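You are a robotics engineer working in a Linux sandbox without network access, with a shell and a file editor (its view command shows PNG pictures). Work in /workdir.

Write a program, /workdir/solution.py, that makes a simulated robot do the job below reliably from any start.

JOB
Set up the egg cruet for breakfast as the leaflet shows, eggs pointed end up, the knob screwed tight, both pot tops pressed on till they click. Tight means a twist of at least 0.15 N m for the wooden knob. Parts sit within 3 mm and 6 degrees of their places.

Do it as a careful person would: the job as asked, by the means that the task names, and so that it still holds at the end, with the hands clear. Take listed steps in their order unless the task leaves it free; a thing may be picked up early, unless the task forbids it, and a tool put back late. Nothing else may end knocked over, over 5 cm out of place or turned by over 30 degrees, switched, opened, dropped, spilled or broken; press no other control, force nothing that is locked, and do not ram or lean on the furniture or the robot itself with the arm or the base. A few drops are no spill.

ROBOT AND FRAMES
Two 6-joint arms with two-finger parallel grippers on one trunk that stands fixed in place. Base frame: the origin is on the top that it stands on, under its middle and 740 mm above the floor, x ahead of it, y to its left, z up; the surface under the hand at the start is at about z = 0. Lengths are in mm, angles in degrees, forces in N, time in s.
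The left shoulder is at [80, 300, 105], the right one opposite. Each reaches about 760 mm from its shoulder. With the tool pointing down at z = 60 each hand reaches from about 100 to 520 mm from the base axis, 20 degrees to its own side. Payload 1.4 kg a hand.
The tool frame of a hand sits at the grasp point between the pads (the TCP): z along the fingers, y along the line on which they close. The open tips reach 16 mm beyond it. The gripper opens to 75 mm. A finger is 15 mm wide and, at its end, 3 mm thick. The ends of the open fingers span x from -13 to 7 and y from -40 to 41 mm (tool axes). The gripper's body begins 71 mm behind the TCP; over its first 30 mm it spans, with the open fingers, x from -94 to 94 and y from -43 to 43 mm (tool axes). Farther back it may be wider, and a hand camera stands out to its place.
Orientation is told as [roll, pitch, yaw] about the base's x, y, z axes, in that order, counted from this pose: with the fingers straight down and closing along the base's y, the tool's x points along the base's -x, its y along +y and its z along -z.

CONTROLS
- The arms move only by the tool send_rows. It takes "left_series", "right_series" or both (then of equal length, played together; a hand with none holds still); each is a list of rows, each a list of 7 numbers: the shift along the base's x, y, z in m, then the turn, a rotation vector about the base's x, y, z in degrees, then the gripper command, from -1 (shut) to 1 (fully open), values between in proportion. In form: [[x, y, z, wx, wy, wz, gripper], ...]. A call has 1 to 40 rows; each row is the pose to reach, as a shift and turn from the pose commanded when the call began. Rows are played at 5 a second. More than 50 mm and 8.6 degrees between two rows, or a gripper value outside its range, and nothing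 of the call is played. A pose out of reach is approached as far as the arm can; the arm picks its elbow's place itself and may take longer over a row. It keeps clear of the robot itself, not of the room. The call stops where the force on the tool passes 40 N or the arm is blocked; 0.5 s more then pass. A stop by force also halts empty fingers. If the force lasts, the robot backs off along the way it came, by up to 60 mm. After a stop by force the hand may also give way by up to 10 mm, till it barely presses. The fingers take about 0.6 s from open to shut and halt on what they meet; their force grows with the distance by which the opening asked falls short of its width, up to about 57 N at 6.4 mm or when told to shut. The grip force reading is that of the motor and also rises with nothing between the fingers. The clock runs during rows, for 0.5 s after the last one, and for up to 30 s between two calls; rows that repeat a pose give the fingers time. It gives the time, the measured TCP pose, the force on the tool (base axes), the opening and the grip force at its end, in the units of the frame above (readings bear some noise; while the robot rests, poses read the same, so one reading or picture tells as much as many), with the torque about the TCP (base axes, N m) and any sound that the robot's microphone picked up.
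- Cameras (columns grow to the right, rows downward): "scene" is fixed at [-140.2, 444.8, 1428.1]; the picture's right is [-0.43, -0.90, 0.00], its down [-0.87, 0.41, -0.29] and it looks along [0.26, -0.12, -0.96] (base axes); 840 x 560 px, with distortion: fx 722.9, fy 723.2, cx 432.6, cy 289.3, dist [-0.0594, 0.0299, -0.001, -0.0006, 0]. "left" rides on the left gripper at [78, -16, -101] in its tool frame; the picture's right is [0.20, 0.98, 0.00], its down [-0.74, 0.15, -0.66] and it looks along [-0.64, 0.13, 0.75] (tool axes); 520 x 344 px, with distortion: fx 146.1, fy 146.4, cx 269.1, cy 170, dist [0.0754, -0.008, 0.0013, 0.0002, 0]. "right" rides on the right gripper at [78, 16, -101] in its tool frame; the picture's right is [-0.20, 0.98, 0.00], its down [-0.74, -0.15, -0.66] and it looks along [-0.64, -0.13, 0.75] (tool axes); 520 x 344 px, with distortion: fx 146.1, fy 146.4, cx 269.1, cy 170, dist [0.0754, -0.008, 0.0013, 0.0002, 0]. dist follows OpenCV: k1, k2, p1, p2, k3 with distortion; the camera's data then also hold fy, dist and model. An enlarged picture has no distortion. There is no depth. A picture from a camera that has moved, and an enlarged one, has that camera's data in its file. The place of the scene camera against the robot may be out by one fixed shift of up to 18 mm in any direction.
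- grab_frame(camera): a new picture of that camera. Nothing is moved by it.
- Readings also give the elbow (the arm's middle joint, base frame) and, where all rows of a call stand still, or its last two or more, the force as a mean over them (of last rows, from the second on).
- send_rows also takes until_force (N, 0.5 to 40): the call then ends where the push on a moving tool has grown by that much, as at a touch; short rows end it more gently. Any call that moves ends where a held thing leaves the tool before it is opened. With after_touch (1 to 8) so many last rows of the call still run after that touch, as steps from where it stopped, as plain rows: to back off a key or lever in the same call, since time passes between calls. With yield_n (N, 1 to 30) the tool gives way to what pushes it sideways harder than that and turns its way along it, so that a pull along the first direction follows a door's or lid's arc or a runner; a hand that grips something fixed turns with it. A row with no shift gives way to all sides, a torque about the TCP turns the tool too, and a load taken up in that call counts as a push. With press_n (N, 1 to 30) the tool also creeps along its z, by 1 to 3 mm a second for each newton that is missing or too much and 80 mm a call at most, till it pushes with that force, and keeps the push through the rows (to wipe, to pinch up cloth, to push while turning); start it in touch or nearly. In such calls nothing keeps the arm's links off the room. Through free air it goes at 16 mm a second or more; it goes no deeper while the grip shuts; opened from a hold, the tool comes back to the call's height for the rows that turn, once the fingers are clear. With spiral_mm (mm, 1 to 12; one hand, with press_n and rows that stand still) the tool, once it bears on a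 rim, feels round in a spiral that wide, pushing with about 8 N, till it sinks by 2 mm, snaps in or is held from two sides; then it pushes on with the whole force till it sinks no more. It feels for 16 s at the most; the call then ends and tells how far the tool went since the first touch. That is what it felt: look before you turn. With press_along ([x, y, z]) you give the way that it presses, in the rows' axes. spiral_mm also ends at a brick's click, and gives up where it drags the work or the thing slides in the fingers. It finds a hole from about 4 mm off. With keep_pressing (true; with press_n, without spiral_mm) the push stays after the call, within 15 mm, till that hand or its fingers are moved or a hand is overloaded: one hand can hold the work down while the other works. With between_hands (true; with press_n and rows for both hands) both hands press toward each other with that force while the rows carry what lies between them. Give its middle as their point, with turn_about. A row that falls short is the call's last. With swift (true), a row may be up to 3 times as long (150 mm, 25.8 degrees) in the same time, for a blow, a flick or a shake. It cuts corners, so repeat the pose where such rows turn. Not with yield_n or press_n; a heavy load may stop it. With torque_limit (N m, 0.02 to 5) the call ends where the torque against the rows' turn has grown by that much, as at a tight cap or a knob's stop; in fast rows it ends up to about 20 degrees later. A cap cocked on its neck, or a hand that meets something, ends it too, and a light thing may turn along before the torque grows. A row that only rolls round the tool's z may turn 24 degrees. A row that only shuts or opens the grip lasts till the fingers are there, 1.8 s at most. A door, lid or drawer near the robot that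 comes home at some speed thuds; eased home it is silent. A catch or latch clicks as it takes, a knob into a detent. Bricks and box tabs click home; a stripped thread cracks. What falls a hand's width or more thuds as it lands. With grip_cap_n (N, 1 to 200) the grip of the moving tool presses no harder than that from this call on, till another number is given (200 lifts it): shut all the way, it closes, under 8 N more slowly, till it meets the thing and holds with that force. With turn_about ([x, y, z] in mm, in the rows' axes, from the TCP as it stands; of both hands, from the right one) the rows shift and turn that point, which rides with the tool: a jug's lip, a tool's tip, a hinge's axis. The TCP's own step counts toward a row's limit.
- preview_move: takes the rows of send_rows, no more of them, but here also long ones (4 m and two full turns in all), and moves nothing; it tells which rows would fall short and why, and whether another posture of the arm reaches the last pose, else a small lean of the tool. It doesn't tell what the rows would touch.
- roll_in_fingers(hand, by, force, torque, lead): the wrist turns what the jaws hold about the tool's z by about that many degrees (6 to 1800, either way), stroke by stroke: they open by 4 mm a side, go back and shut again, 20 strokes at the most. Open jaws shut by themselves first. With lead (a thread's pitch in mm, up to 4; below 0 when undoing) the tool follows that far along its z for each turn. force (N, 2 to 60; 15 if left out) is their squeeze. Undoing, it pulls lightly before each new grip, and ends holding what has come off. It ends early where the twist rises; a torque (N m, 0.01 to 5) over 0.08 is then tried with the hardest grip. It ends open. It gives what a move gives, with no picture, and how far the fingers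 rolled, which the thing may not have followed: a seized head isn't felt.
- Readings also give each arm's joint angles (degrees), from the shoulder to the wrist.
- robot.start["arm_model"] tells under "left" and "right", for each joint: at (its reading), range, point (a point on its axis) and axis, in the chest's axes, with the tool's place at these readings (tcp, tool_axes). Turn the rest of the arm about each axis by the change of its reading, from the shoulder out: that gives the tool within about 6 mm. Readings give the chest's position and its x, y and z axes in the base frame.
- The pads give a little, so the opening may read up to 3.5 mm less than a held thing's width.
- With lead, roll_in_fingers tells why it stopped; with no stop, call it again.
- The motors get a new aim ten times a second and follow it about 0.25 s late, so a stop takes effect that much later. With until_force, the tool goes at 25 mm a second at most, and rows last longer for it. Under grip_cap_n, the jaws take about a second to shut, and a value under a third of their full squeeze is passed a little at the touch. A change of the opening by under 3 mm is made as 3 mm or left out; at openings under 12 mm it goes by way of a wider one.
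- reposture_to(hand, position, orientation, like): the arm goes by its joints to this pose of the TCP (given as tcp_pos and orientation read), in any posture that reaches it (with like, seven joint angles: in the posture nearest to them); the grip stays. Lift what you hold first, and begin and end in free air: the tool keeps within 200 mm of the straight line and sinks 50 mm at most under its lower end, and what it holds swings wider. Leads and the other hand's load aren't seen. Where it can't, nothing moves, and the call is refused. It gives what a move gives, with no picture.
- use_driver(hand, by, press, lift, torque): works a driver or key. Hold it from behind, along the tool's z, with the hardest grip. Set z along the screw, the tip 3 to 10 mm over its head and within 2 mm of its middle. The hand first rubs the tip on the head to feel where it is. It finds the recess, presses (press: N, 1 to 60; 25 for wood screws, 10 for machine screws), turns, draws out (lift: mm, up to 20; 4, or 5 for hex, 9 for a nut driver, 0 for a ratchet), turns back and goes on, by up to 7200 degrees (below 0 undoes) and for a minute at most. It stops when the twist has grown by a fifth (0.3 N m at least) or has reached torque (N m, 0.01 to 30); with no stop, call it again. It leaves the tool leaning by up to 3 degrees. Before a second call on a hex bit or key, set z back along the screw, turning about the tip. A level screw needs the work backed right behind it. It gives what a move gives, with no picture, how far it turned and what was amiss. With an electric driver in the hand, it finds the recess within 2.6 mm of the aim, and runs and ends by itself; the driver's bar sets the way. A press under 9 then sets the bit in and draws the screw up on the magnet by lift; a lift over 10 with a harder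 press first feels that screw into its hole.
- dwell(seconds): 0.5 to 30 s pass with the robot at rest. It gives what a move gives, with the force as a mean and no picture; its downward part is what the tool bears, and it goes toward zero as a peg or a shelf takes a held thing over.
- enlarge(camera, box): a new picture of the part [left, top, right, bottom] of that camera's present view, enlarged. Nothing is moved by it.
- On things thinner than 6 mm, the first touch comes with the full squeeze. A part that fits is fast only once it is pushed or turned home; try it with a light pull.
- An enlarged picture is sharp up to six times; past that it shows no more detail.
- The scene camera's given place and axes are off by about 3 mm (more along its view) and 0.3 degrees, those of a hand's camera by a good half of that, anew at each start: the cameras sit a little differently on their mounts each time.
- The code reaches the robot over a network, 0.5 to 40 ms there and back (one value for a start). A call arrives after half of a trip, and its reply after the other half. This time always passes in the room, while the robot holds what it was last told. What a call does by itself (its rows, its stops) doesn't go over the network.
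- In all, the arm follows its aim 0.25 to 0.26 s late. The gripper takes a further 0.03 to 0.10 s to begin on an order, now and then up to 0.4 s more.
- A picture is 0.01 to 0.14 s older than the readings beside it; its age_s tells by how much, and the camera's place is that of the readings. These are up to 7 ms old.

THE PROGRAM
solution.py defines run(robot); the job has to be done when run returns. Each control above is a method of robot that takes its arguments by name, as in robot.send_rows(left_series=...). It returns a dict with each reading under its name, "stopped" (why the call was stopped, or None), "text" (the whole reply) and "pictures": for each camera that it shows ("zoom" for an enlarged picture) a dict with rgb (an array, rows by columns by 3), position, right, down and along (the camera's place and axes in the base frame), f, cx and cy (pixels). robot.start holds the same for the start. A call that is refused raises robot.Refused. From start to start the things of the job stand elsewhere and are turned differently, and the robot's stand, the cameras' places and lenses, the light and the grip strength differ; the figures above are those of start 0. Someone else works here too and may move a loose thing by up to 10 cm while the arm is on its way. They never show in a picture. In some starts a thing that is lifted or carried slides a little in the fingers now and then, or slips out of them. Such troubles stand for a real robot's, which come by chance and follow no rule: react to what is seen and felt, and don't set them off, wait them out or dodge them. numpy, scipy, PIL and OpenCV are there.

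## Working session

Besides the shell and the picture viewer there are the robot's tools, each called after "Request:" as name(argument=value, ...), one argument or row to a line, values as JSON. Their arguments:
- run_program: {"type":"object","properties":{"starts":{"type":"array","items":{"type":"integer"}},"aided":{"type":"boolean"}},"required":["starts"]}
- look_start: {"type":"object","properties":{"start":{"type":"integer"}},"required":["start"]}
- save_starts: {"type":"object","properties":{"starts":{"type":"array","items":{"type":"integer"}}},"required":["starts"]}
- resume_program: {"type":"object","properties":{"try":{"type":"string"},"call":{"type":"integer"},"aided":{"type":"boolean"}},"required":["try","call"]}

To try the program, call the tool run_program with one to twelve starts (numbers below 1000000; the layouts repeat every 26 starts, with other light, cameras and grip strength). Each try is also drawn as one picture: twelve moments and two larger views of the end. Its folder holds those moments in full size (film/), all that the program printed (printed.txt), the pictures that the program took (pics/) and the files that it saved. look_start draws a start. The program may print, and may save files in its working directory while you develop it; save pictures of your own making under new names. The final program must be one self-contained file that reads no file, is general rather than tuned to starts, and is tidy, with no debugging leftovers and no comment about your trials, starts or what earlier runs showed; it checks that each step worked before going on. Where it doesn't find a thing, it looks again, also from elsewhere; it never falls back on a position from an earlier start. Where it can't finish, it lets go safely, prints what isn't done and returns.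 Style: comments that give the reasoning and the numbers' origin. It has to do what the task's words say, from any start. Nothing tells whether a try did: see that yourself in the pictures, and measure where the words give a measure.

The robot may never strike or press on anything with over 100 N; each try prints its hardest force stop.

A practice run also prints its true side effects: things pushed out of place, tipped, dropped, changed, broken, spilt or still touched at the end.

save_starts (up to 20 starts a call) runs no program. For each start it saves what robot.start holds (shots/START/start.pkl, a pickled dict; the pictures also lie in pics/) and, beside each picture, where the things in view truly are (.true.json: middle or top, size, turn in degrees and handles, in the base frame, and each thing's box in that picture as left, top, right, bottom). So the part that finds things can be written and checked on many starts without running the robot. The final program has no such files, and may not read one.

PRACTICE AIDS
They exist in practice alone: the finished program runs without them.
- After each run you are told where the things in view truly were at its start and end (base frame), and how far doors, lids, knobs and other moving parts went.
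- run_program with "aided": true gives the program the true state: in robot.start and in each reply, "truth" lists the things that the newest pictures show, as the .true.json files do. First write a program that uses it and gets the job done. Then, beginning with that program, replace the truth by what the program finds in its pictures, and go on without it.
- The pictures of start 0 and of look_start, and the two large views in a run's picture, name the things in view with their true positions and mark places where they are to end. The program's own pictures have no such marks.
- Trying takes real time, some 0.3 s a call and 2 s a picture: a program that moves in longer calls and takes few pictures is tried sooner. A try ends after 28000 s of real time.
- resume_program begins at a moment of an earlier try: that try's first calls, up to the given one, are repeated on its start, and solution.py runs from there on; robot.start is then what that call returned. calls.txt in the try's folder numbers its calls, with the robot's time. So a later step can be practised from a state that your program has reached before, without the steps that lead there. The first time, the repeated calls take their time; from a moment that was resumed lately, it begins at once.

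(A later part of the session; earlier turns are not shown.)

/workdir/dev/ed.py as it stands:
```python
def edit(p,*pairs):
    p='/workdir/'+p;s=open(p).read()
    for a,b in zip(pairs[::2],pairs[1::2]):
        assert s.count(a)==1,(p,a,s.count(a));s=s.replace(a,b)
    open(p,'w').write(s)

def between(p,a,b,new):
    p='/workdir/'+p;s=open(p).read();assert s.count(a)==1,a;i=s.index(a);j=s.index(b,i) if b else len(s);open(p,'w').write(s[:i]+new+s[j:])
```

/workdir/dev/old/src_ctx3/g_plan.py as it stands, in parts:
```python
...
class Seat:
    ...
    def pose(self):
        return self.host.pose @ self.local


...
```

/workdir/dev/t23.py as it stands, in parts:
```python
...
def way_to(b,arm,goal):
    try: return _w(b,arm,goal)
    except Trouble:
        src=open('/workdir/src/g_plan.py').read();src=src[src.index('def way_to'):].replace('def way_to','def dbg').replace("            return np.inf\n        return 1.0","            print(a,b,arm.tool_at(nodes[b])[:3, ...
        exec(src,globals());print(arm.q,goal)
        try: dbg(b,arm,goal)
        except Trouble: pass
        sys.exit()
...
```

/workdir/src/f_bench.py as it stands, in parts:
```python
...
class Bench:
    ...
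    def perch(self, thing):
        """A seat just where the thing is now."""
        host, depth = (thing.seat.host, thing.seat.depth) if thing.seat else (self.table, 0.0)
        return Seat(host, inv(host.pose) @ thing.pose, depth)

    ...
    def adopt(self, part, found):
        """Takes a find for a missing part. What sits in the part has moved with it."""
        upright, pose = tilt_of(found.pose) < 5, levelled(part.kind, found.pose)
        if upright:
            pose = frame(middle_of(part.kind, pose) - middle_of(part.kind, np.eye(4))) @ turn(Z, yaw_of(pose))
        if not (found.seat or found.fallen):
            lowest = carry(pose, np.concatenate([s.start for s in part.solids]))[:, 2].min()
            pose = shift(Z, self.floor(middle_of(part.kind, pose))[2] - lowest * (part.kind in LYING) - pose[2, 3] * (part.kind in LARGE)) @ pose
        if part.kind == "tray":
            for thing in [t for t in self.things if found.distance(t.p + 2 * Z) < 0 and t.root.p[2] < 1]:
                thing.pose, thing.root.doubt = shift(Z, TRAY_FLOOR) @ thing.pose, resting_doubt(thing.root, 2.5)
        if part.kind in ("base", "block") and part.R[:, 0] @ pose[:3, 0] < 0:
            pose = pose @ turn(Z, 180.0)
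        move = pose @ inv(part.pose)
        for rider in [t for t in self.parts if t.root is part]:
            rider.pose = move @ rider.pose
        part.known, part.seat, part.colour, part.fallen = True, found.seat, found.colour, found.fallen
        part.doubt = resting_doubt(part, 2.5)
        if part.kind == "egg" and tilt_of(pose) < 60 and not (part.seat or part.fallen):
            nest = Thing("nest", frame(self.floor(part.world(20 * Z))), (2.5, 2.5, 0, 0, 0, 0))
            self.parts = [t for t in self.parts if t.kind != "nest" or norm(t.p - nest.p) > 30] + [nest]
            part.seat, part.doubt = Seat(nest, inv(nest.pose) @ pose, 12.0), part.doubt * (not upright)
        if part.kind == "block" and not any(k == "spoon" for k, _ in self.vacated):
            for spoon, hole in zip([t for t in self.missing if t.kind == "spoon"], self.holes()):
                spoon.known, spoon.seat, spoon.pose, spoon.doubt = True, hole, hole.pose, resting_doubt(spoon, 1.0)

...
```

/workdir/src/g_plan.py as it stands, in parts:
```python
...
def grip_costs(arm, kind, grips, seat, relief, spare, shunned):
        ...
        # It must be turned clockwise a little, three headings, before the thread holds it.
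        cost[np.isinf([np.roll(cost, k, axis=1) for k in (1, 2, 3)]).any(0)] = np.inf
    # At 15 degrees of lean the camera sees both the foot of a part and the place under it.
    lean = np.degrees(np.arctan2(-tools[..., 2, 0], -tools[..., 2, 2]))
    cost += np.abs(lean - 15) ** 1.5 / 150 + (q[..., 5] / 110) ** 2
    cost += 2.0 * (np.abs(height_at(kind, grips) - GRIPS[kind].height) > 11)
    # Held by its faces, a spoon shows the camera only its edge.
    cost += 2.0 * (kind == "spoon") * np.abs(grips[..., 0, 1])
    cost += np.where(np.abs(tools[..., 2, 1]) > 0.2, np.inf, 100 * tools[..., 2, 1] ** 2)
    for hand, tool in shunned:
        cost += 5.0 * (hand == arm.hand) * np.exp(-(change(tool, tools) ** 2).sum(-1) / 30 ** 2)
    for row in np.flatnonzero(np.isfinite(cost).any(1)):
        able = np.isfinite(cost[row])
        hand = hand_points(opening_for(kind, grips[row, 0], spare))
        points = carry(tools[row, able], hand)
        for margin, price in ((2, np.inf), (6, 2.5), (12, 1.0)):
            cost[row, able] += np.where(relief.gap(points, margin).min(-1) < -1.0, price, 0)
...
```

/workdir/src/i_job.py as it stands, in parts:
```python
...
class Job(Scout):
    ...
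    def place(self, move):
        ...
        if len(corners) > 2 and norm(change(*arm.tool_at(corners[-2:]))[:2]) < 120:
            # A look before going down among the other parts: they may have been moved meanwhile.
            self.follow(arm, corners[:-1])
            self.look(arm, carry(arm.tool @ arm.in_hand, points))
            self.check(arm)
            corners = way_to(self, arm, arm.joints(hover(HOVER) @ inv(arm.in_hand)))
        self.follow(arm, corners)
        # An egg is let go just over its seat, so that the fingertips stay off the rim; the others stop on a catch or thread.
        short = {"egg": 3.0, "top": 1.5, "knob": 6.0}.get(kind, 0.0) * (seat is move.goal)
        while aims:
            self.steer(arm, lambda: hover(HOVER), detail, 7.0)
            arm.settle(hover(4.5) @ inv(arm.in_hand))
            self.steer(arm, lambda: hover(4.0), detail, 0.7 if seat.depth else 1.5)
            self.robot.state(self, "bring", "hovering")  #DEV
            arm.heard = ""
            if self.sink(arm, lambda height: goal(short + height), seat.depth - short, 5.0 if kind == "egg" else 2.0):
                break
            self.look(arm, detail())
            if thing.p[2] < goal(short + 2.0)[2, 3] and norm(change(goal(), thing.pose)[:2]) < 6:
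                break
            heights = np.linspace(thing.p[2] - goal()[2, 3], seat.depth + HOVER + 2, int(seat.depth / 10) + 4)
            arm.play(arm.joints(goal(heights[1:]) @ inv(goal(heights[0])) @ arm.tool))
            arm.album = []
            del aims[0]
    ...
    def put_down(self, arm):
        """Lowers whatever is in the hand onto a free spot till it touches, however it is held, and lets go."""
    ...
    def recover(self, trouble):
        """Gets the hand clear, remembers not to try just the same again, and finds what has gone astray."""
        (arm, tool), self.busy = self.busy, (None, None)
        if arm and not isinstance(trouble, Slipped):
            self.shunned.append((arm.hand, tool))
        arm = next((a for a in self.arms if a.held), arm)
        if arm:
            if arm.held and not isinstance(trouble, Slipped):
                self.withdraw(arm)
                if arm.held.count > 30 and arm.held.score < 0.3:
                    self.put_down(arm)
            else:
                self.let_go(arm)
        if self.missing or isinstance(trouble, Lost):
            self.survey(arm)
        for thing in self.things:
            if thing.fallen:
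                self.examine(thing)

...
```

View /workdir/dev/v/a.png

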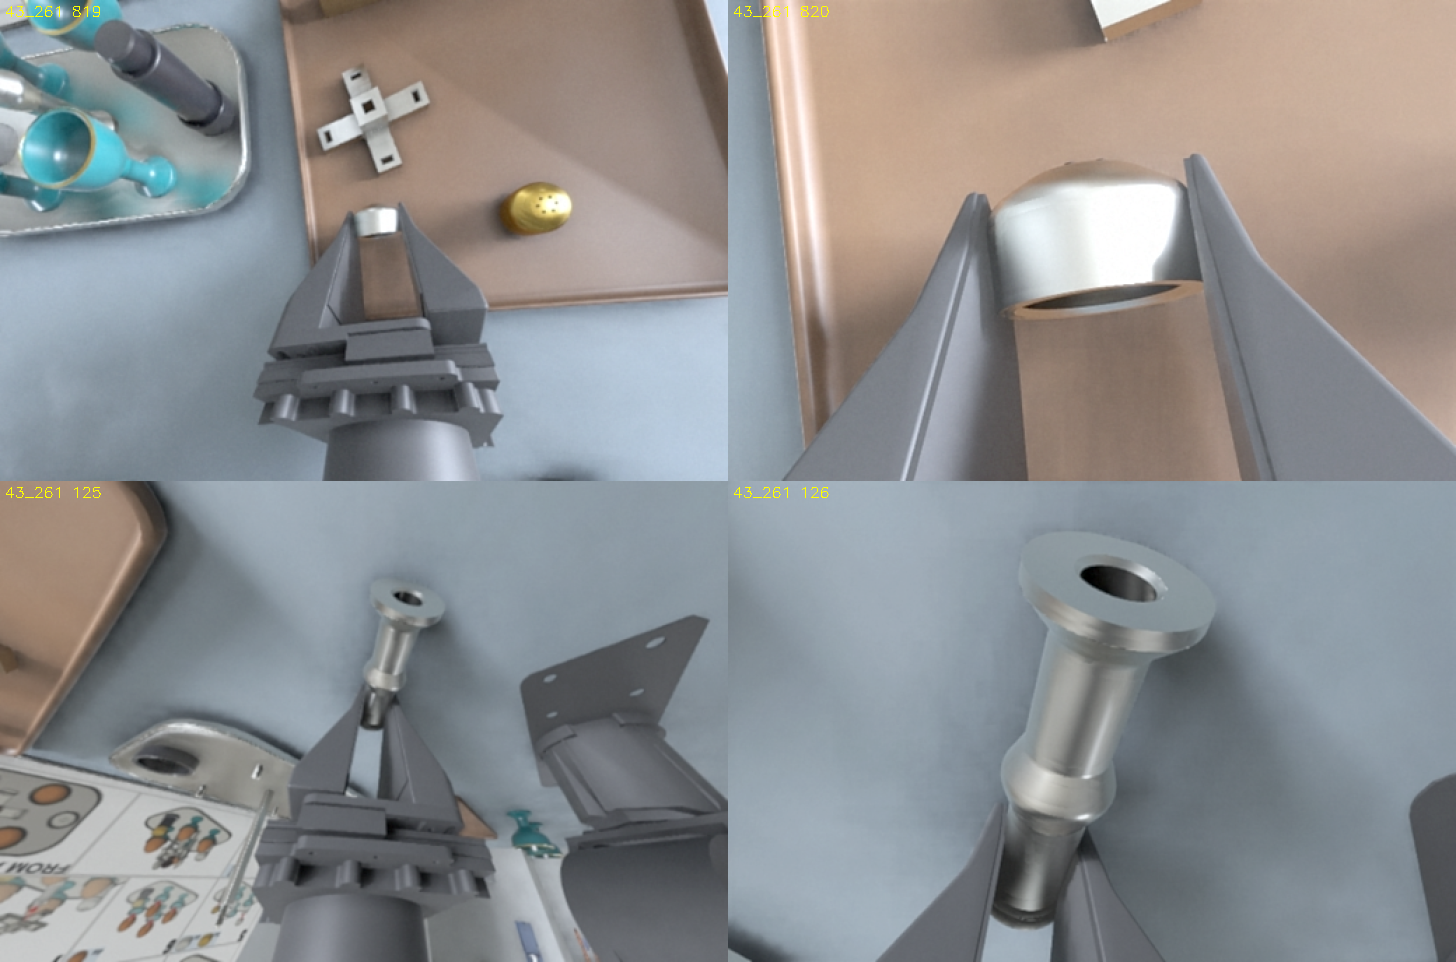

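```bash
cd /workdir && cat src/a_kin.py; sed -n 1,95p src/b_shapes.py; sed -n 45,113p src/e_scene.py
```

```text
"""Sets up the egg cruet in the leaflet's order: column, cups, pots, pot tops, eggs, gallery, knob, spoons.

Every part has a model, whose edges are searched for in the pictures and then fitted to them. The arms' readings are
off by more than the parts' play, so each picture of a hand's camera also tells where that hand truly is. A hand is
steered by eye onto each part, and with the part over its seat; each step is checked by the jaws' opening, by how far
the part went down, by sound, and by a last picture. What slips or is moved is searched for and taken up again.

Lengths are in mm, angles in degrees, forces in N.
"""

import collections
import copy
import functools
import itertools

import cv2
import numpy as np
from numpy.linalg import inv, norm
from scipy import linalg, ndimage
from scipy.sparse.csgraph import dijkstra
from scipy.spatial import ConvexHull, cKDTree
from scipy.spatial.transform import Rotation

# ---------------------------------------------------------------- poses and kinematics

X, Y, Z = np.eye(3)
SIDE = {"left": 1.0, "right": -1.0}


class Trouble(Exception):
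    """A step did not go as planned."""


class Lost(Trouble):
    """The pictures do not show what was expected."""


class Slipped(Trouble):
    """A part is no longer in the fingers."""


class Hopeless(Lost):
    """Even a full search found no part, or no way to take it."""


def rot(vector):
    """Rotation matrices of rotation vectors in degrees."""
    vector = np.radians(np.asarray(vector, float))
    return Rotation.from_rotvec(vector.reshape(-1, 3)).as_matrix().reshape(vector.shape + (3,))


def rotvec(matrix):
    vector = Rotation.from_matrix(matrix[..., :3, :3].reshape(-1, 3, 3)).as_rotvec()
    return np.degrees(vector).reshape(matrix.shape[:-2] + (3,))


def unit(v):
    v = np.asarray(v, float)
    return v / np.maximum(norm(v, axis=-1, keepdims=True), 1e-12)


def wrap(angle, period=360.0):
    return (angle + period / 2) % period - period / 2


def grid(*axes):
    return np.stack(np.meshgrid(*axes, indexing="ij"), -1).reshape(-1, len(axes)).astype(float)


def frame(p=(0, 0, 0), R=np.eye(3)):
    """4 x 4 poses; like most helpers here it takes one or a whole stack."""
    p = np.asarray(p, float)
    pose = np.zeros(np.broadcast_shapes(p.shape[:-1], R.shape[:-2]) + (4, 4))
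    pose[..., :3, :3], pose[..., :3, 3], pose[..., 3, 3] = R, p, 1.0
    return pose


def turn(axis, angle):
    return frame(R=rot(np.multiply.outer(angle, axis)))


def shift(axis, length):
    return frame(np.multiply.outer(length, axis))


def carry(pose, points):
    return np.asarray(points, float) @ pose[..., :3, :3].swapaxes(-1, -2) + pose[..., None, :3, 3]


def change(start, end):
    """Shift and rotation vector from one pose to another, in base axes."""
    return np.concatenate([end[..., :3, 3] - start[..., :3, 3], rotvec(end @ inv(start))], -1)


def moved(pose, by):
    return frame(pose[..., :3, 3] + by[..., :3], rot(by[..., 3:]) @ pose[..., :3, :3])


def yaw_of(pose):
    return np.degrees(np.arctan2(-pose[..., 0, 1], pose[..., 1, 1]))


def tilt_of(pose):
    return np.degrees(np.arccos(np.clip(pose[..., 2, 2], -1, 1)))


FINGERS_DOWN = turn(Y, 180.0)


def aim(heading, lean):
    """Jaws closing level; the fingers point down and by `lean` toward the heading."""
    return turn(Z, heading) @ turn(Y, -np.asarray(lean)) @ FINGERS_DOWN


# From robot.start["arm_model"]: the way from joint to joint with upper arm upright, forearm level and
# fingers down; each joint's axis, its angle in that posture, and its range.
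LINKS = np.array([(0, 0, 105), (20, 0, 0), (0, 0, 264), (245, 0, 60), (0, 0, -74), (0, 0, 0), (-44, 0, -166.25)])
AXES = np.array([Z, Y, Y, Y, X, Z])
SQUARE = np.array([0, 0, 90, 90, 0, 0])
LOW, HIGH = np.array([-148, -88, 2, -88, -88, -118]), np.array([148, 118, 175, 88, 88, 118])
UPPER, FORE, DROP = norm(LINKS[2:5], axis=1)
FORE_BEND = np.degrees(np.arctan2(LINKS[3, 2], LINKS[3, 0]))


def chain(q):
    """Poses of the six joints and then of the tool, from the arm's foot."""
    poses = [np.eye(4)]
    for k in range(6):
        poses.append(poses[-1] @ frame(LINKS[k]) @ turn(AXES[k], q[..., k] - SQUARE[k]))
    return poses[1:] + [poses[-1] @ frame(LINKS[6]) @ FINGERS_DOWN]


def joints_for(tool):
    """The inverse of `chain`, elbow up; a pose out of reach gives a stretched elbow."""
    wrist = tool @ inv(frame(LINKS[6]) @ FINGERS_DOWN)
    x, y, z = np.moveaxis(wrist[..., :3, 3] - LINKS[0], -1, 0)
    swing = np.arctan2(y, x)
    M = turn(Z, -np.degrees(swing)) @ wrist
    pitch, roll = np.arctan2(M[..., 0, 2], M[..., 2, 2]), np.arctan2(M[..., 1, 0], M[..., 1, 1])
    tilt = np.arcsin(np.clip(-M[..., 1, 2], -1, 1))
    r, z = np.hypot(x, y) - LINKS[1, 0] + DROP * np.sin(pitch), z + DROP * np.cos(pitch)
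    bend = np.arccos(np.clip((r * r + z * z - UPPER ** 2 - FORE ** 2) / (2 * UPPER * FORE), -1, 1))
    shoulder = np.arctan2(r, z) - np.arctan2(FORE * np.sin(bend), UPPER + FORE * np.cos(bend))
    elbow = bend + np.radians(FORE_BEND)
    return np.degrees(np.stack([swing, shoulder, elbow, np.pi + pitch - shoulder - elbow, tilt, roll], -1))


def slack(q):
    """Degrees left to the nearest joint stop, or to the stretched elbow, near which the arm no longer follows its rows.

    The command lies a centimetre over the sagging arm, so it is the more stretched the steeper the arm points upward.
    """
    bend = q[..., 2] - FORE_BEND
    steepness = np.maximum(90 - q[..., 1] - bend / 2, 10)
    return np.minimum(np.minimum(q - LOW, HIGH - q).min(-1), (bend - 6 - 0.4 * steepness) / 3)


# ---------------------------------------------------------------- shapes

class Solid:
    """An (r, z) outline swept round the z axis, round a rectangle (`core`), or with mitred corners.

    The outline runs anticlockwise: out along the bottom, up the side, in along the top.
    """

    def __init__(self, outline, core=(0.0, 0.0), mitred=False, at=(0, 0, 0), axes=np.eye(3), crease=40.0):
        self.outline = np.array(outline, float)
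        self.core, self.mitred, self.crease = np.array(core, float), mitred, crease
        self.at, self.inverse = np.array(at, float), inv(axes)
        corners = np.array([[1, 1], [-1, 1], [-1, -1], [1, -1]], float)
        if mitred:
            centres, spokes = corners * self.core, corners
        else:
            quarter = np.linspace(0, np.pi / 2, 18, endpoint=bool(self.core.any()))
            angles = np.concatenate([quarter + k * np.pi / 2 for k in range(4)])
            centres, spokes = np.repeat(corners * self.core, 18, axis=0), np.c_[np.cos(angles), np.sin(angles)]
        r, z = self.outline.T
        xy = centres + r[:, None, None] * spokes
        mesh = np.dstack([xy, np.repeat(z[:, None], len(spokes), 1)]) @ np.transpose(axes) + self.at
        dr, dz = (np.roll(self.outline, -1, 0) - self.outline).T
        out = unit(spokes + np.roll(spokes, -1, 0))
        normal = unit(np.dstack([dz[:, None, None] * out, np.repeat(-dr[:, None], len(out), 1)]) @ self.inverse)
        ring = np.repeat((r > 0)[:, None], len(out), 1)
        meridian = ring | np.roll(ring, -1, 0)
        a = np.r_[mesh[ring], mesh[meridian]]
        b = np.r_[np.roll(mesh, -1, 1)[ring], np.roll(mesh, -1, 0)[meridian]]
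        n1 = np.r_[normal[ring], normal[meridian]]
        n2 = np.r_[np.roll(normal, 1, 0)[ring], np.roll(normal, 1, 1)[meridian]]
        bend = np.degrees(np.arccos(np.clip((n1 * n2).sum(1), -1, 1)))
        pieces = np.ceil(norm(b - a, axis=1) / 9.7).astype(int) * (bend > 0.01)
        i = np.repeat(np.arange(len(a)), pieces)
        self.step = (b - a)[i] / pieces[i, None]
        self.start = a[i] + self.step * (np.arange(len(i)) - np.repeat(np.cumsum(pieces) - pieces, pieces))[:, None]
        self.n1, self.n2, self.sharp = n1[i], n2[i], bend[i] > crease
        self.low, self.high = mesh.min((0, 1)), mesh.max((0, 1))
        self.table = None

    def carried(self, pose):
        return Solid(self.outline, self.core, self.mitred, carry(pose, [self.at])[0], pose[:3, :3] @ inv(self.inverse), self.crease)

    def edges(self, eye):
        """Indices of the edge pieces that are outline or a visible crease from `eye`."""
        sight = eye - self.start
        front1, front2 = (sight * self.n1).sum(1) > 0, (sight * self.n2).sum(1) > 0
        return np.flatnonzero((front1 != front2) | (self.sharp & front1))

    def distance(self, points):
        """Signed distance, read from a table over (r, z) with 0.2 mm cells."""
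        if self.table is None:
            self.z0 = self.outline[:, 1].min() - 4.0
            size = ((self.outline.max(0) + 4.0 - [0, self.z0]) * 5).astype(int)
            mask = np.zeros(size[::-1], np.uint8)
            cv2.fillPoly(mask, [np.round((self.outline - [0, self.z0]) * 5).astype(np.int32)], 1)
            self.table = (ndimage.distance_transform_edt(1 - mask) - np.maximum(ndimage.distance_transform_edt(mask) - 1, 0)) / 5
        p = (points - self.at) @ self.inverse.T
        x, y = np.maximum(np.abs(p[..., 0]) - self.core[0], 0), np.maximum(np.abs(p[..., 1]) - self.core[1], 0)
        r, z = (np.maximum(x, y) if self.mitred else np.hypot(x, y)) * 5, (p[..., 2] - self.z0) * 5
        ri, zi = np.minimum(r, self.table.shape[1] - 1), np.clip(z, 0, self.table.shape[0] - 1)
        return self.table[(zi + 0.5).astype(int), (ri + 0.5).astype(int)] + np.hypot(r - ri, z - zi) / 5


class Hull:
    """A convex solid that only hides things or gets in their way."""

    def __init__(self, points):
        self.points = np.array(points, float)
        self.planes = np.unique(ConvexHull(self.points).equations.round(6), axis=0)
        self.low, self.high = self.points.min(0), self.points.max(0)

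    def distance(self, points):
        return (points @ self.planes[:, :3].T + self.planes[:, 3]).max(-1)


def box(half_x, half_y, z0, z1, **more):
    r = min(half_x, half_y)
    return Solid([(0, z0), (r, z0), (r, z1), (0, z1)], (half_x - r, half_y - r), True, **more)


def blocked(solid, points, eye, margin):
    """Which sight lines from `points` to `eye` pass through the solid, grown by `margin`."""
    ray = eye - points
    ray[ray == 0] = 1e-9
    grow = max(margin, 0.0)
    t1, t2 = (solid.low - grow - points) / ray, (solid.high + grow - points) / ray
    enter, leave = np.maximum(np.minimum(t1, t2).max(1), 0), np.minimum(np.maximum(t1, t2).min(1), 1)
    hit = leave > enter
    if hit.any():
        t = enter[hit, None] + (leave - enter)[hit, None] * np.linspace(0.02, 0.98, 28)
        hit[hit] = solid.distance(points[hit, None] + t[..., None] * ray[hit, None]).min(1) < margin
    return hit


    if not len(cells):
        return
    scale = picture.f[0] / np.median(picture.camera.local(cells)[:, 2])
    size = picture.size * np.clip(scale / 1.2, 1 / 6, 0.6)
    corners = grid(*[np.linspace(0, 1, 21)] * 2) * (picture.size - size)
    pixels = np.clip(picture.project(cells[:, None] + grid((-36, 36), (-36, 36), (0, 50))), 0, picture.size)
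    shows = ((pixels.min(1) >= corners[:, None] - 1) & (pixels.max(1) <= corners[:, None] + size + 1)).all(-1)
    while shows.sum(1).max() > 2:
        best = np.argmax(shows @ (1 / np.sqrt(shows.sum(0) + 1)))
        yield np.r_[corners[best], corners[best] + size].astype(int).tolist(), cells[shows[best]]
        shows[:, shows[best]] = False


@functools.lru_cache(maxsize=None)
def extent(kind):
    return np.array([np.min([s.low for s in SHAPES[kind]], axis=0), np.max([s.high for s in SHAPES[kind]], axis=0)])


def size_of(kind):
    return np.ptp(extent(kind), axis=0)


@functools.lru_cache(maxsize=None)
def resting(kind, tilt):
    """The pose of a thing that rests at this tilt with its middle over the origin. At 85 degrees a spoon is on its edge."""
    pose = turn(Y, float(tilt)) @ turn(Z, 90.0 * (abs(tilt) == 85))
    if tilt and kind in LYING:
        pose[:3, 3] = -carry(pose, extent(kind)).mean(0)
        pose[2, 3] -= carry(pose, np.concatenate([s.start for s in SHAPES[kind]]))[:, 2].min()
    return pose


def search(picture, kind, solids, tilt, cells):
    """Slides a thing's outline over the table cells in every turn. Returns the best scores and their poses."""
    size = size_of(kind).max()
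    around = cells[:, None] + grid(*[np.linspace(-1, 1, 5) * max(size / 4, 14)] * 2, 12)
    cells = cells[suits(kind, picture.colours(around)).sum(1) > 2]
    if not len(cells):
        return []
    step = 6.0 if kind in LARGE else 2.0
    period = 360 if tilt % 180 or solids != SHAPES[kind] else 0 if kind in ROUND else 90 if kind == "gallery" else 180
    yaws = np.linspace(0, period, int(np.radians(period) * size / 3 / step) + 1, endpoint=False)
    offsets = grid(*[np.arange(step - CELL, CELL, 2 * step) / 2] * 2, 0)
    span = min(np.median(norm(cells - picture.camera.p, axis=1)) / 7, 100 * step)
    patches = np.unique(np.round(cells[:, :2] / span), axis=0, return_inverse=True)[1].ravel()
    hits = []
    for patch in range(patches.max() + 1):
        spots = (cells[patches == patch, None] + offsets).reshape(-1, 3)
        middle = spots.mean(0)
        scale = picture.f[0] / picture.camera.local(middle)[2]
        slides = np.float32(np.c_[np.ones(len(spots)), picture.project(spots) - picture.project(middle), spots - middle])
        scores = np.zeros((len(yaws), len(spots)))
        for k, yaw in enumerate(yaws):
            probe = Thing(kind, frame(middle) @ turn(Z, yaw) @ resting(kind, tilt), solids=solids)
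            edges = Edges(picture, [probe], [], max(size * scale / 14, 2.0))
            if len(edges.owner) > 15:
                # Perspective makes the outline grow and shear as it slides.
                points = np.vstack([edges.world(), middle])
                flow = picture.project(points + np.eye(3)[:, None]) - picture.project(points)
                effects = [edges.pixels, *np.eye(2)[:, None] + 0 * edges.pixels, *flow[:, :-1] - flow[:, -1:]]
                pixels = np.tensordot(slides, np.float32(effects), 1)
                scores[k] = edges.support(pixels, 2 if step * scale < 3.5 else 3) * min(1.0, len(edges.owner) / 30)
        for _ in range(5 if kind == "tray" else 3):
            k, i = np.unravel_index(np.argmax(scores), scores.shape)
            hits.append((scores[k, i], frame(spots[i]) @ turn(Z, yaws[k]) @ resting(kind, tilt)))
            # A tray is nearly square and fits two of its own edges crosswise too, so both turns stay in the running.
            rivals = (np.abs(wrap(yaws - yaws[k], 180.0)) < 45) | (kind != "tray")
            scores[np.ix_(rivals, norm(spots - spots[i], axis=1) < size / 2)] = 0.0
    return hits
```

```bash
cd /workdir && cat src/c_vision.py src/d_arm.py
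```

```text
# ---------------------------------------------------------------- fitting shapes to pictures

def camera_pose(data):
    return frame(data["position"], rot(rotvec(np.c_[data["right"], data["down"], data["along"]])))


class Picture:
    """One image and its lens. `camera` is the pose, shared by pictures taken from one place."""

    def __init__(self, data, camera, gains=1.0):
        self.rgb, self.camera = np.float32(data["rgb"]) * np.float32(gains), camera
        self.f = np.array([data["f"], data.get("fy", data["f"])], float)
        self.centre = np.array([data["cx"], data["cy"]], float) - 0.5
        self.dist = np.array(data.get("dist", np.zeros(5)), float)
        self.size = np.array(self.rgb.shape[1::-1])
        self.maps = {}
        # A root makes edges in dark and bright parts count alike; colour counts extra, as shine hardly alters it.
        r, g, b = cv2.split(np.sqrt(cv2.GaussianBlur(self.rgb, (0, 0), 0.8) + 12.0) * 22.0)
        self.image = cv2.merge([(r + g + b) / 3, 1.1 * (r - g), 0.6 * (r + g - 2 * b)])

    def project(self, points):
        p = self.camera.local(points)
        depth = np.maximum(p[..., 2], 1.0)
        x, y = p[..., 0] / depth, p[..., 1] / depth
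        k1, k2, p1, p2, k3 = self.dist
        # The lens polynomial folds back beyond the picture's corners.
        r2 = np.minimum(x * x + y * y, 0.3 * ((self.size / self.f) ** 2).sum())
        gain = 1 + r2 * (k1 + r2 * (k2 + r2 * k3)) + np.clip(2 * p1 * y + 2 * p2 * x, -0.05, 0.05)
        return np.stack([x * gain + p2 * r2, y * gain + p1 * r2], -1) * self.f + self.centre

    def holds(self, pixels, border=3):
        return ((pixels > border) & (pixels < self.size - 1 - border)).all(-1)

    def sample(self, pixels):
        maps = np.clip(pixels, -9, 3000).astype(np.float32)
        return cv2.remap(self.image, maps, None, cv2.INTER_LINEAR, borderMode=cv2.BORDER_REPLICATE)

    def shows(self, points, screens):
        seen = self.holds(self.project(points))
        for screen in screens:
            if seen.any():
                seen[seen] = ~screen.hides(points[seen], self.camera.p)
        return seen

    def rgb_at(self, points):
        pixels = np.clip(self.project(points) + 0.5, 0, self.size - 1).astype(int)
        return self.rgb[pixels[..., 1], pixels[..., 0]]

    def balance(self, greys):
        """The gains of red, green and blue that take out the colour cast of camera and light, given points that are grey."""
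        rgb = self.rgb_at(greys) + 1.0
        return np.percentile(rgb[:, 1:2] / rgb, range(35, 66, 5), axis=0).mean(0)

    def colours(self, points):
        """Brightness against the picture's, redness and yellowness; as logarithms, so the exposure drops out."""
        r, g, b = np.moveaxis(np.log(self.rgb_at(points) + 8.0), -1, 0)
        return np.stack([g - np.log(np.median(self.rgb[::8, ::8, 1]) + 8.0), r - g, g - b], -1)

    def edge_maps(self, slop):
        """For eight directions: is there such an edge within `slop` pixels, more than is usual around here? In percent."""
        if slop not in self.maps:
            gx, gy = (cv2.Scharr(self.image, -1, *order, scale=1 / 32) for order in ((1, 0), (0, 1)))
            xx, yy, xy = (gx * gx).sum(2), (gy * gy).sum(2), (gx * gy).sum(2)
            power, angle = np.hypot(xx - yy, 2 * xy), np.degrees(np.arctan2(2 * xy, xx - yy)) / 2
            clear = power / (power + 3.5 ** 2 + 0.5 * cv2.dilate(power, np.ones((3, 3)))) * 1.5
            maps = []
            for k in range(8):
                m = (clear * np.exp(-(wrap(angle - 22.5 * k, 180.0) / 22.0) ** 2)).astype(np.float32)
                m = cv2.dilate(m, cv2.getStructuringElement(cv2.MORPH_ELLIPSE, (2 * slop - 1,) * 2))
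                maps.append(np.pad(cv2.GaussianBlur(m, (0, 0), 0.6 * slop) - 0.7 * cv2.blur(m, (10 * slop + 5,) * 2), 1))
            self.maps[slop] = np.array([np.rint(100 * m).astype(np.int8) for m in maps])
        return self.maps[slop]

    def outline(self, thing, spacing):
        """Points every `spacing` pixels on the thing's edges, with their directions, in its own frame."""
        eye = thing.local(self.camera.p)
        chosen = [s.edges(eye) for s in thing.solids]
        start = np.concatenate([s.start[i] for s, i in zip(thing.solids, chosen)])
        step = np.concatenate([s.step[i] for s, i in zip(thing.solids, chosen)])
        a, b = self.project(thing.world(start)), self.project(thing.world(start + step))
        length = norm(b - a, axis=1) * (self.holds(a, -25) & self.holds(b, -25))
        end = np.cumsum(length)
        marks = np.arange(spacing / 2, end.max(initial=0.0), spacing)
        i = np.searchsorted(end, marks)
        self.picked = (chosen, i, 1 - (end[i] - marks) / length[i])  #DEV
        return start[i] + step[i] * (1 - (end[i] - marks) / length[i])[:, None], unit(step[i])


class Edges:
    """The visible model edges of some things in one picture."""

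    def __init__(self, picture, things, screens, spacing=4.0):
        self.picture, self.things = picture, things
        parts = [picture.outline(t, spacing) for t in things]
        owner = np.concatenate([np.full(len(p), k) for k, (p, _) in enumerate(parts)])
        local = np.concatenate([p for p, _ in parts])
        world = np.concatenate([t.world(p) for t, (p, _) in zip(things, parts)])
        along = np.concatenate([d @ t.R.T for t, (_, d) in zip(things, parts)])
        seen = picture.shows(world, dict.fromkeys([*things, *screens]))
        self.seen = seen  #DEV
        self.owner, self.local, self.pixels = owner[seen], local[seen], picture.project(world[seen])
        self.along = unit(picture.project(world[seen] + 0.2 * along[seen]) - self.pixels)
        self.across = self.along[:, ::-1] * [1, -1]

    def world(self):
        R, p = np.array([t.R for t in self.things]), np.array([t.p for t in self.things])
        return np.einsum("nij,nj->ni", R[self.owner], self.local) + p[self.owner]

    def matches(self, pixels, slop):
        """How well each edge point would fit at other pixels, of which there may be many sets."""
        maps = self.picture.edge_maps(slop)
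        way = np.round(np.degrees(np.arctan2(self.across[:, 1], self.across[:, 0])) / 22.5).astype(int) % 8
        column, row = (np.clip(pixels[..., k] + 1.5, 0, int(self.picture.size[k]) + 1).astype(np.int32) for k in (0, 1))
        return maps.take((way.astype(np.int32) * maps.shape[1] + row) * maps.shape[2] + column) / np.float32(100)

    def support(self, pixels, slop):
        return self.matches(pixels, slop).mean(-1)

    def weakest_support(self):
        """The support of the edges that run in the worst direction. A table's edge bears out only one direction."""
        weighted = self.across * self.matches(self.pixels, 2)[:, None]
        return linalg.eigvalsh(weighted.T @ self.across, self.across.T @ self.across + np.eye(2))[0]

    def measure(self, reach):
        """For each point the clearest picture edges within `reach` pixels that run the same way."""
        steps = np.arange(-reach - 1.5, reach + 1.6, 0.5)
        line = self.pixels[:, None] + steps[:, None] * self.across[:, None]
        strips = [self.picture.sample(line + k * self.along[:, None]) for k in (-1.5, 0.0, 1.5)]
        mean = sum(strips) / 3
        slope = norm(mean[:, 2:] - mean[:, :-2], axis=2)
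        skew = norm(strips[2] - strips[0], axis=2)[:, 1:-1] / 3
        before, here, after = slope[:, :-2], slope[:, 1:-1], slope[:, 2:]
        clear = here ** 2 / (here ** 2 + 3.0 ** 2) * np.exp(-(skew[:, 1:-1] / (0.45 * here + 0.5)) ** 2)
        clear *= (here >= before) & (here > after)
        place = steps[2:-2] + 0.25 * (after - before) / np.maximum(2 * here - before - after, 1e-6)
        best = np.argsort(-clear, axis=1)[:, :5]
        self.clear, self.place = np.take_along_axis(clear, best, 1), np.take_along_axis(place, best, 1)
        self.place[self.clear == 0] = 0.0


def spread_of(body):
    return np.diag(body.doubt) if body.doubt.ndim == 1 else body.doubt


def fit(pictures, things, screens, free, blur=(3.0, 1.5, 0.8)):
    """Moves the `free` cameras and things, each within its doubt, till the model's edges lie on the pictures'.

    `blur` is how many pixels off an edge may lie, round by round. Returns the share of edges that were found.
    """
    spread = linalg.block_diag(*[spread_of(body) for body in free])
    spread = spread[:, spread.any(0)]
    state = np.zeros(spread.shape[1])
    for width in blur:
        sets = [e for e in (Edges(p, things, screens) for p in pictures) if len(e.owner)]
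        for edges in sets:
            edges.measure(np.ceil(2.5 * width + 1))
        for _ in range(5):
            H, g = np.eye(len(state)), -state
            found, count = np.zeros(len(things)), np.zeros(len(things))
            for edges in sets:
                picture, points = edges.picture, edges.world()
                pixels = picture.project(points)
                pull = np.stack([((picture.project(points + 0.1 * d) - pixels) * edges.across).sum(1) * 10 for d in np.eye(3)], 1)
                miss = edges.place - ((pixels - edges.pixels) * edges.across).sum(1)[:, None]
                # The shapes are known to about 0.12 mm, which counts where a pixel is smaller than that.
                variance = width ** 2 + (0.12 * norm(pull, axis=1)) ** 2
                match = edges.clear * np.exp(-0.5 * miss ** 2 / variance[:, None])
                weight = match.sum(1) / (match.sum(1) + 0.25)
                miss = (match ** 2 * miss).sum(1) / np.maximum((match ** 2).sum(1), 1e-12)
                J = np.zeros((len(points), 6 * len(free)))
                for k, body in enumerate(free):
                    sign = np.array([body in (t, t.parent) for t in things])[edges.owner] - float(body is picture.camera)
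                    rows = sign != 0
                    if rows.any():
                        J[rows, 6 * k:6 * k + 6] = sign[rows, None] * np.c_[pull[rows], np.radians(np.cross(points[rows] - body.p, pull[rows]))]
                J = J @ spread
                number = np.bincount(edges.owner, minlength=len(things))
                found += np.bincount(edges.owner, match.max(1), len(things))
                count += number
                # Neighbouring points err together, so a long outline doesn't count in proportion.
                weight /= variance * np.sqrt(1 + number[edges.owner] / 40)
                H, g = H + J.T @ (J * weight[:, None]), g + J.T @ (weight * miss)
            step = np.linalg.solve(H, g)
            state = state + step
            for body, by in zip(free, (spread @ step).reshape(-1, 6)):
                if by.any():
                    move = moved(body.pose, by) @ inv(body.pose)
                    for rider in [body] + [t for t in dict.fromkeys([*things, *screens]) if t.parent is body]:
                        rider.pose = move @ rider.pose
    covariance = spread @ np.linalg.solve(H, spread.T)
    for k, body in enumerate(free):
        body.covariance = covariance[6 * k:6 * k + 6, 6 * k:6 * k + 6]
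    for thing, hits, number in zip(things, found, count):
        thing.score, thing.count = hits / max(number, 1), number
    return found.sum() / max(count.sum(), 1)


def swivel_search(picture, things, screens, pivot, span):
    """The likeliest turns of the camera about `pivot`, up to `span` degrees about each axis."""
    edges = Edges(picture, things, screens, spacing=5.0)
    arm = edges.world() - pivot
    flow = np.array([picture.project(pivot + arm @ rot(d)) - edges.pixels for d in np.eye(3)])
    turns = grid(*[np.arange(-span, span + 0.1, 1.0)] * 3)
    score = edges.support(edges.pixels + np.tensordot(turns, flow, 1), 3)
    best = []
    for _ in range(4):
        best.append(turns[np.argmax(score)])
        score[norm(turns - best[-1], axis=1) < 2.5] = -9
    return best


SCATTER = np.random.default_rng(0).normal(size=(5000, 6)) * np.linspace(0.3, 1.6, 5000)[:, None]


def hunt(pictures, thing, screens):
    """For a thing that is farther off than `fit` can pull it: tries poses all over its doubt and keeps the best."""
    def attempt(pose):
        thing.pose = pose
        return fit(pictures, [thing], screens, [thing]) + 0.04 * (pose is start)

    start, edges = thing.pose, Edges(pictures[-1], [thing], screens, spacing=7.0)
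    tries = [start]
    if len(edges.owner) > 5:
        poses = moved(start, SCATTER @ spread_of(thing).T)
        tries += list(poses[np.argsort(-edges.support(pictures[-1].project(carry(poses, edges.local)), 3))[:4]])
    attempt(max(tries, key=attempt))
# ---------------------------------------------------------------- the arms

def own_room(q):
    """How far the hand is from where the robot refuses to bring it nearer its own shoulder (fitted to preview_move)."""
    poses = chain(q)
    shoulder, elbow = poses[1][..., :3, 3], poses[2][..., :3, 3]
    lens, tips, palm = np.moveaxis(carry(poses[-1], [(78, 0, -101), (-30, 0, 19), (-34, 0, -57)]), -2, 0)
    along = np.clip(((lens - shoulder) * (elbow - shoulder)).sum(-1, keepdims=True) / UPPER ** 2, 0, 1)
    gaps = (lens - shoulder - along * (elbow - shoulder), lens - shoulder, tips - shoulder, palm - 87 * Z)
    return np.min([norm(gap, axis=-1) - least for gap, least in zip(gaps, (62, 72, 95, 131))], axis=0)


def rows_along(corners, speed=1.0):
    """Joint angles row by row along straight legs; `speed` 1 is 30 mm or 6.5 degrees a row, eased at both ends."""
    fine = np.concatenate([np.linspace(a, b, 12) for a, b in zip(corners, corners[1:])])
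    tools = chain(fine)[-1]
    steps = change(tools[:-1], tools[1:])
    way = np.r_[0, np.cumsum(np.max([norm(steps[:, :3], axis=1) / 30, norm(steps[:, 3:], axis=1) / 6.5,
                                     np.abs(np.diff(fine, axis=0)).max(1) / 9], axis=0) + 1e-9)] / speed
    strides = np.r_[0.3, 0.65, np.ones(max(int(way[-1] - 0.8), 0)), 0.6, 0.25]
    marks = np.cumsum(strides) / strides.sum() * way[-1]
    return np.stack([np.interp(marks, way, angles) for angles in fine.T], 1)


class Arm:
    """One arm, and how its true pose differs from its readings, as learnt from what its camera sees."""

    # How far off these may be at first: the foot's place and turn, the six joint zeros, the hand on the wrist.
    DOUBT = np.array([12, 12, 8, 0.6, 0.6, 0.6, 1.2, 1.2, 1.5, 2.5, 2.5, 3.0, 0.8, 0.8, 0.8, 0.2, 0.2, 0.2])
    # What no model foretells (degrees a joint): play in the gears, most in the first, and give under load.
    PLAY = np.array([0.2, 0.12, 0.15, 0.2, 0.2, 0.2])
    # Stiffness of the joints in N mm a degree, from how far they yielded while pressing.
    SPRINGS = np.array([1400, 1400, 1400, 350, 350, 350])

    def __init__(self, robot, hand):
        self.robot, self.hand = robot, hand
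        self.foot, self.heard = frame((60.0, 300.0 * SIDE[hand], 0.0)), ""
        self.note(robot.start)
        self.mount = inv(self.foot @ chain(self.q)[-1]) @ camera_pose(robot.start["pictures"][hand])
        self.errors, self.covariance, self.sightings = np.zeros(18), np.diag(self.DOUBT ** 2), []
        self.rest = np.eye(4)
        self.jaws, self.held, self.in_hand, self.album = 75.0, None, None, []

    def note(self, reply):
        def value(name):
            return np.array(reply[f"{self.hand}_{name}"], float)

        read = frame(value("tcp_pos"), Rotation.from_euler("xyz", value("orientation"), degrees=True).as_matrix())
        self.q = joints_for(inv(self.foot) @ read @ FINGERS_DOWN)
        self.width, self.force, self.torque = float(value("width")), value("force"), value("wrist_torque")
        self.reply = reply
        self.heard += str(reply.get("heard") or "")
        if reply.get("stopped") or reply.get("heard"):  #DEV
            say("  !!", self.hand, reply.get("stopped"), reply.get("heard"), self.width, self.force)  #DEV

    @property
    def clicked(self):
        return "snap" in self.heard or "click" in self.heard

    def model(self, q, errors):
        return moved(self.foot, errors[..., :6]) @ chain(q + errors[..., 6:12])[-1] @ moved(np.eye(4), errors[..., 12:])

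    def tool_at(self, q):
        return self.rest @ self.model(q, self.errors)

    @property
    def tool(self):
        return self.tool_at(self.q)

    def joints(self, tool):
        """The readings at which the tool is truly at this pose."""
        foot, wrist = self.rest @ moved(self.foot, self.errors[:6]), moved(np.eye(4), self.errors[12:])
        return joints_for(inv(foot) @ tool @ inv(wrist)) - self.errors[6:12]

    def slack(self, q):
        return np.minimum(slack(q), slack(q + self.errors[6:12]))

    def slopes(self, q):
        """The camera's poses at these readings, and how each of the errors moves them."""
        errors = self.errors + np.r_[np.zeros((1, 18)), 0.01 * np.eye(18)]
        cameras = self.model(q[:, None], errors) @ self.mount
        return cameras[:, 0], 100 * change(cameras[:, :1], cameras[:, 1:]).swapaxes(1, 2)

    def noise(self, slopes):
        play = slopes[..., 6:12] * self.PLAY
        return play @ play.swapaxes(-1, -2) + np.diag([0.4] * 3 + [0.08] * 3) ** 2

    def camera(self):
        slopes = self.slopes(self.q[None])[1][0]
        return Thing("camera", self.tool @ self.mount, np.linalg.cholesky(slopes @ self.covariance @ slopes.T + self.noise(slopes)))

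    def learn(self, camera):
        """Fits the errors to all sightings, one for each posture; what is left of the newest holds till the arm travels on."""
        self.sightings = [s for s in self.sightings if np.abs(s[0] - self.q).max() > 8] + [(self.q, camera.pose, camera.covariance)]
        q, seen, covariance = (np.array(column) for column in zip(*self.sightings))
        for step in range(4):
            cameras, slopes = self.slopes(q)
            whiten = inv(np.linalg.cholesky(4 * covariance + self.noise(slopes)))
            J, miss = whiten @ slopes, whiten @ change(cameras, seen)[..., None]
            trust = 1 / np.sqrt(1 + (step > 1) * (miss ** 2).sum(1, keepdims=True) / 15)
            J, miss = (J * trust).reshape(-1, 18), (miss * trust).ravel()
            self.covariance = inv(J.T @ J + np.diag(self.DOUBT ** -2.0))
            self.errors = self.errors + self.covariance @ (J.T @ miss - self.errors / self.DOUBT ** 2)
        self.rest = camera.pose @ inv(self.model(self.q, self.errors) @ self.mount)

    def body(self, q):
        """Rough hulls of upper arm, forearm and hand at these readings."""
        poses = [self.foot @ pose for pose in chain(q)]
        ball = 52 * unit(grid(*[(-1, 0, 1)] * 3))
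        limbs = [Hull(np.r_[ball + a[:3, 3], ball + b[:3, 3]]) for a, b in zip(poses[1:4], poses[2:5])]
        return Thing("arm", solids=limbs + [Hull(carry(poses[-1], hand_points(75)))], margin=10.0)

    def series(self, tools, jaws):
        """The rows that lead from the first of these poses through the others."""
        steps = change(tools[0], tools[1:])
        rows = np.c_[steps[:, :3] / 1000, steps[:, 3:], np.full(len(steps), jaws / 37.5 - 1)]
        return {f"{self.hand}_series": rows.round(6).tolist()}

    def barred(self, tool, jaws):
        """Asks the robot whether its body or other arm would keep the hand from this pose.

        It doesn't tell of less than 4 mm, so it is asked about a hand that is that much lower and wider.
        """
        above, *down = self.joints(shift(Z, (40.0, 6.0, -5.0)) @ tool)
        tools = chain(np.vstack([np.linspace(self.q, above, 6), down]))[-1]
        answer = self.robot.preview_move(**self.series(tools, min(jaws + 10, 75)))["text"]
        return "no clear posture" in answer or "(row 6: the arm would meet" in answer

    def play(self, path, **options):
        """Sends joint angles as rows, counted from the readings, so that the sag under the command is kept.

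        Returns False if the call was stopped. 20 rows a call stay under half a turn, as a rotation vector must.
        """
        tools = chain(np.vstack([self.q, path]))[-1]
        for k in range(0, len(tools) - 1, 20):
            self.note(self.robot.send_rows(**self.series(tools[k:k + 21], self.jaws), **options))
            if self.held and "left the tool" in str(self.reply["stopped"]):
                raise Slipped(f"the {self.held.name} has slipped out")
            if self.reply["stopped"]:
                return False
        return True

    def set_jaws(self, opening, **options):
        self.jaws = float(np.clip(opening, 0, 75))
        self.play([self.q] * 2, **options)

    def line(self, target, stride=10.0, **options):
        """A straight move, `stride` mm a row, slowing at its end. A small correction lands best as one row."""
        start = self.tool
        way = change(start, target)
        rows = max(norm(way[:3]) / stride, norm(way[3:]) / 5)
        strides = np.r_[np.ones(int(rows) + 1), [0.5, 0.25] * int(norm(way[:3]) > 4)]
        return self.play(self.joints(moved(start, np.outer(np.cumsum(strides) / strides.sum(), way))), **options)

    def settle(self, target):
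        """Comes down on a nearby pose from 6 mm above it, the first joint always from the same side.

        The joints stick and the gears have play; arriving alike each time, they also err alike.
        """
        start = self.tool
        way = change(start, shift(Z, 6.0) @ target)
        rows = int(max(norm(way[:3]) / 10, norm(way[3:]) / 5)) + 2
        lead = moved(start, np.outer(np.arange(1, rows + 1) / rows, way))
        path = self.joints(np.r_[lead, shift(Z, (6, 5, 3.7, 2.5, 1.3, 0.4, 0)) @ target])
        path[rows - 1:rows + 2, 0] += (0.7, 0.35, 0.1)
        return self.play(path)

    def rise(self, by, stride=10.0, **options):
        return self.line(shift(Z, by) @ self.tool, stride, **options)

    def levers(self):
        """How many mm the tool rises for a radian of each joint."""
        return (chain(self.q + np.degrees(1e-3) * np.eye(6))[-1][:, 2, 3] - chain(self.q)[-1][2, 3]) * 1e3

    def give(self):
        """How many mm the tool yields to a newton from below."""
        return np.radians(self.levers() ** 2 / self.SPRINGS).sum()

    def pressing(self, newtons):
        """The change of the joints' aims that presses straight down. Merely aiming lower would also push the soft arm's hand outward."""
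        return -newtons * self.levers() / self.SPRINGS

    def nudge(self, by, rows):
        return self.play(self.q + np.outer(np.sin(np.pi / 2 * np.arange(1, rows + 1) / rows), by))

    def bear(self, newtons):
        return self.nudge(self.pressing(newtons), int(abs(newtons) / 2.5) + 1)
```

```bash
cd /workdir && export OMP_NUM_THREADS=1 && cat > /tmp/e.py <<'EOF'
exec(open('dev/ed.py').read())
edit('src/i_job.py',
'''        short = {"egg": 3.0, "top": 1.5, "knob": 6.0}.get(kind, 0.0) * (seat is move.goal)
''','''        short = {"egg": 3.0, "top": 1.5, "knob": 6.0}.get(kind, 0.0) * (seat is move.goal)
        # On a flat spot nothing can catch, so there any touch will do, even if it is a fingertip's.
        enough = 5.0 if kind == "egg" else 2.0 if seat.depth else 7.0
''',
'''seat.depth - short, 5.0 if kind == "egg" else 2.0):''','''seat.depth - short, enough):''',
'''                if arm.held.count > 30 and arm.held.score < 0.3:
                    self.put_down(arm)
''','''                # A part that has slid in the fingers, or has failed thrice at one place, needs a new grip.
                places = [pose[:3, 3] for _, pose in self.shunned[-3:]]
                if arm.held.count > 30 and arm.held.score < 0.3 or len(places) == 3 and np.ptp(places, axis=0).max() < 20:
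                    self.put_down(arm)
''')
edit('src/g_plan.py','np.abs(tools[..., 2, 1]) > 0.2','np.abs(tools[..., 2, 1]) > 0.3')
edit('src/f_bench.py',
'''        part.known, part.seat, part.colour, part.fallen = True, found.seat, found.colour, found.fallen
''','''        if part.kind == "top" and part.fallen and found.seat:
            # It has dropped onto its pot, and is not in its seat till it has been pressed on.
            found.seat = self.perch(found)
        part.known, part.seat, part.colour, part.fallen = True, found.seat, found.colour, found.fallen
''')
EOF
python /tmp/e.py; grep -n "fallen" src/*.py | cut -c1-190
```

```text
src/b_shapes.py:104:        self.score, self.count, self.colour, self.known, self.fallen = 0.0, 0, np.zeros(3), True, False
src/f_bench.py:20:    Just how a fallen part lies can only be told from a `close` picture.
src/f_bench.py:23:    if thing.fallen or thing.kind in LYING and tilt_of(thing.pose) > 3:
src/f_bench.py:68:    """Fits a fallen part, which may be propped up on anything, to pictures from several sides, starting every way round."""
src/f_bench.py:243:            raised = body + (12 if part.fallen else 3) * Z
src/f_bench.py:249:                thing.fallen = not seat and bool(part.fallen or astray and kind in LYING and tilt_of(pose) > 3)
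src/f_bench.py:250:                thing.doubt = resting_doubt(thing, 1.0 if seat else 4.0, thing.fallen) + (0, 0, 6.0 * (kind in LARGE), 0, 0, 0)
src/f_bench.py:272:        found = self.candidates(max(wanted, key=lambda t: t.fallen), tilts, tiles, screens)
src/f_bench.py:273:        found = [t for t in found if t.score > (0.45 if t.fallen else 0.55)][:len(wanted) * len(tilts) + 3]
src/f_bench.py:293:            # A fallen part is examined afterwards, so a weaker find will do.
src/f_bench.py:294:            enough = (0.62 if thorough else 0.75) - 0.12 * thing.fallen
src/f_bench.py:307:        if not (found.seat or found.fallen):
src/f_bench.py:318:        if part.kind == "top" and part.fallen and found.seat:
src/f_bench.py:321:        part.known, part.seat, part.colour, part.fallen = True, found.seat, found.colour, found.fallen
src/f_bench.py:323:        if part.kind == "egg" and tilt_of(pose) < 60 and not (part.seat or part.fallen):
src/g_plan.py:15:# Where else along a fallen part the pads may meet it, if something is in the way there, and the part's width at those places.
src/h_scout.py:83:        """A single outline fits a fallen part lying in several ways, so it is looked at from three sides."""
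src/i_job.py:87:        seat, thing.seat, thing.fallen = self.perch(thing), None, False
src/i_job.py:363:            arm.held.fallen = True
src/i_job.py:395:            if thing.fallen:
```

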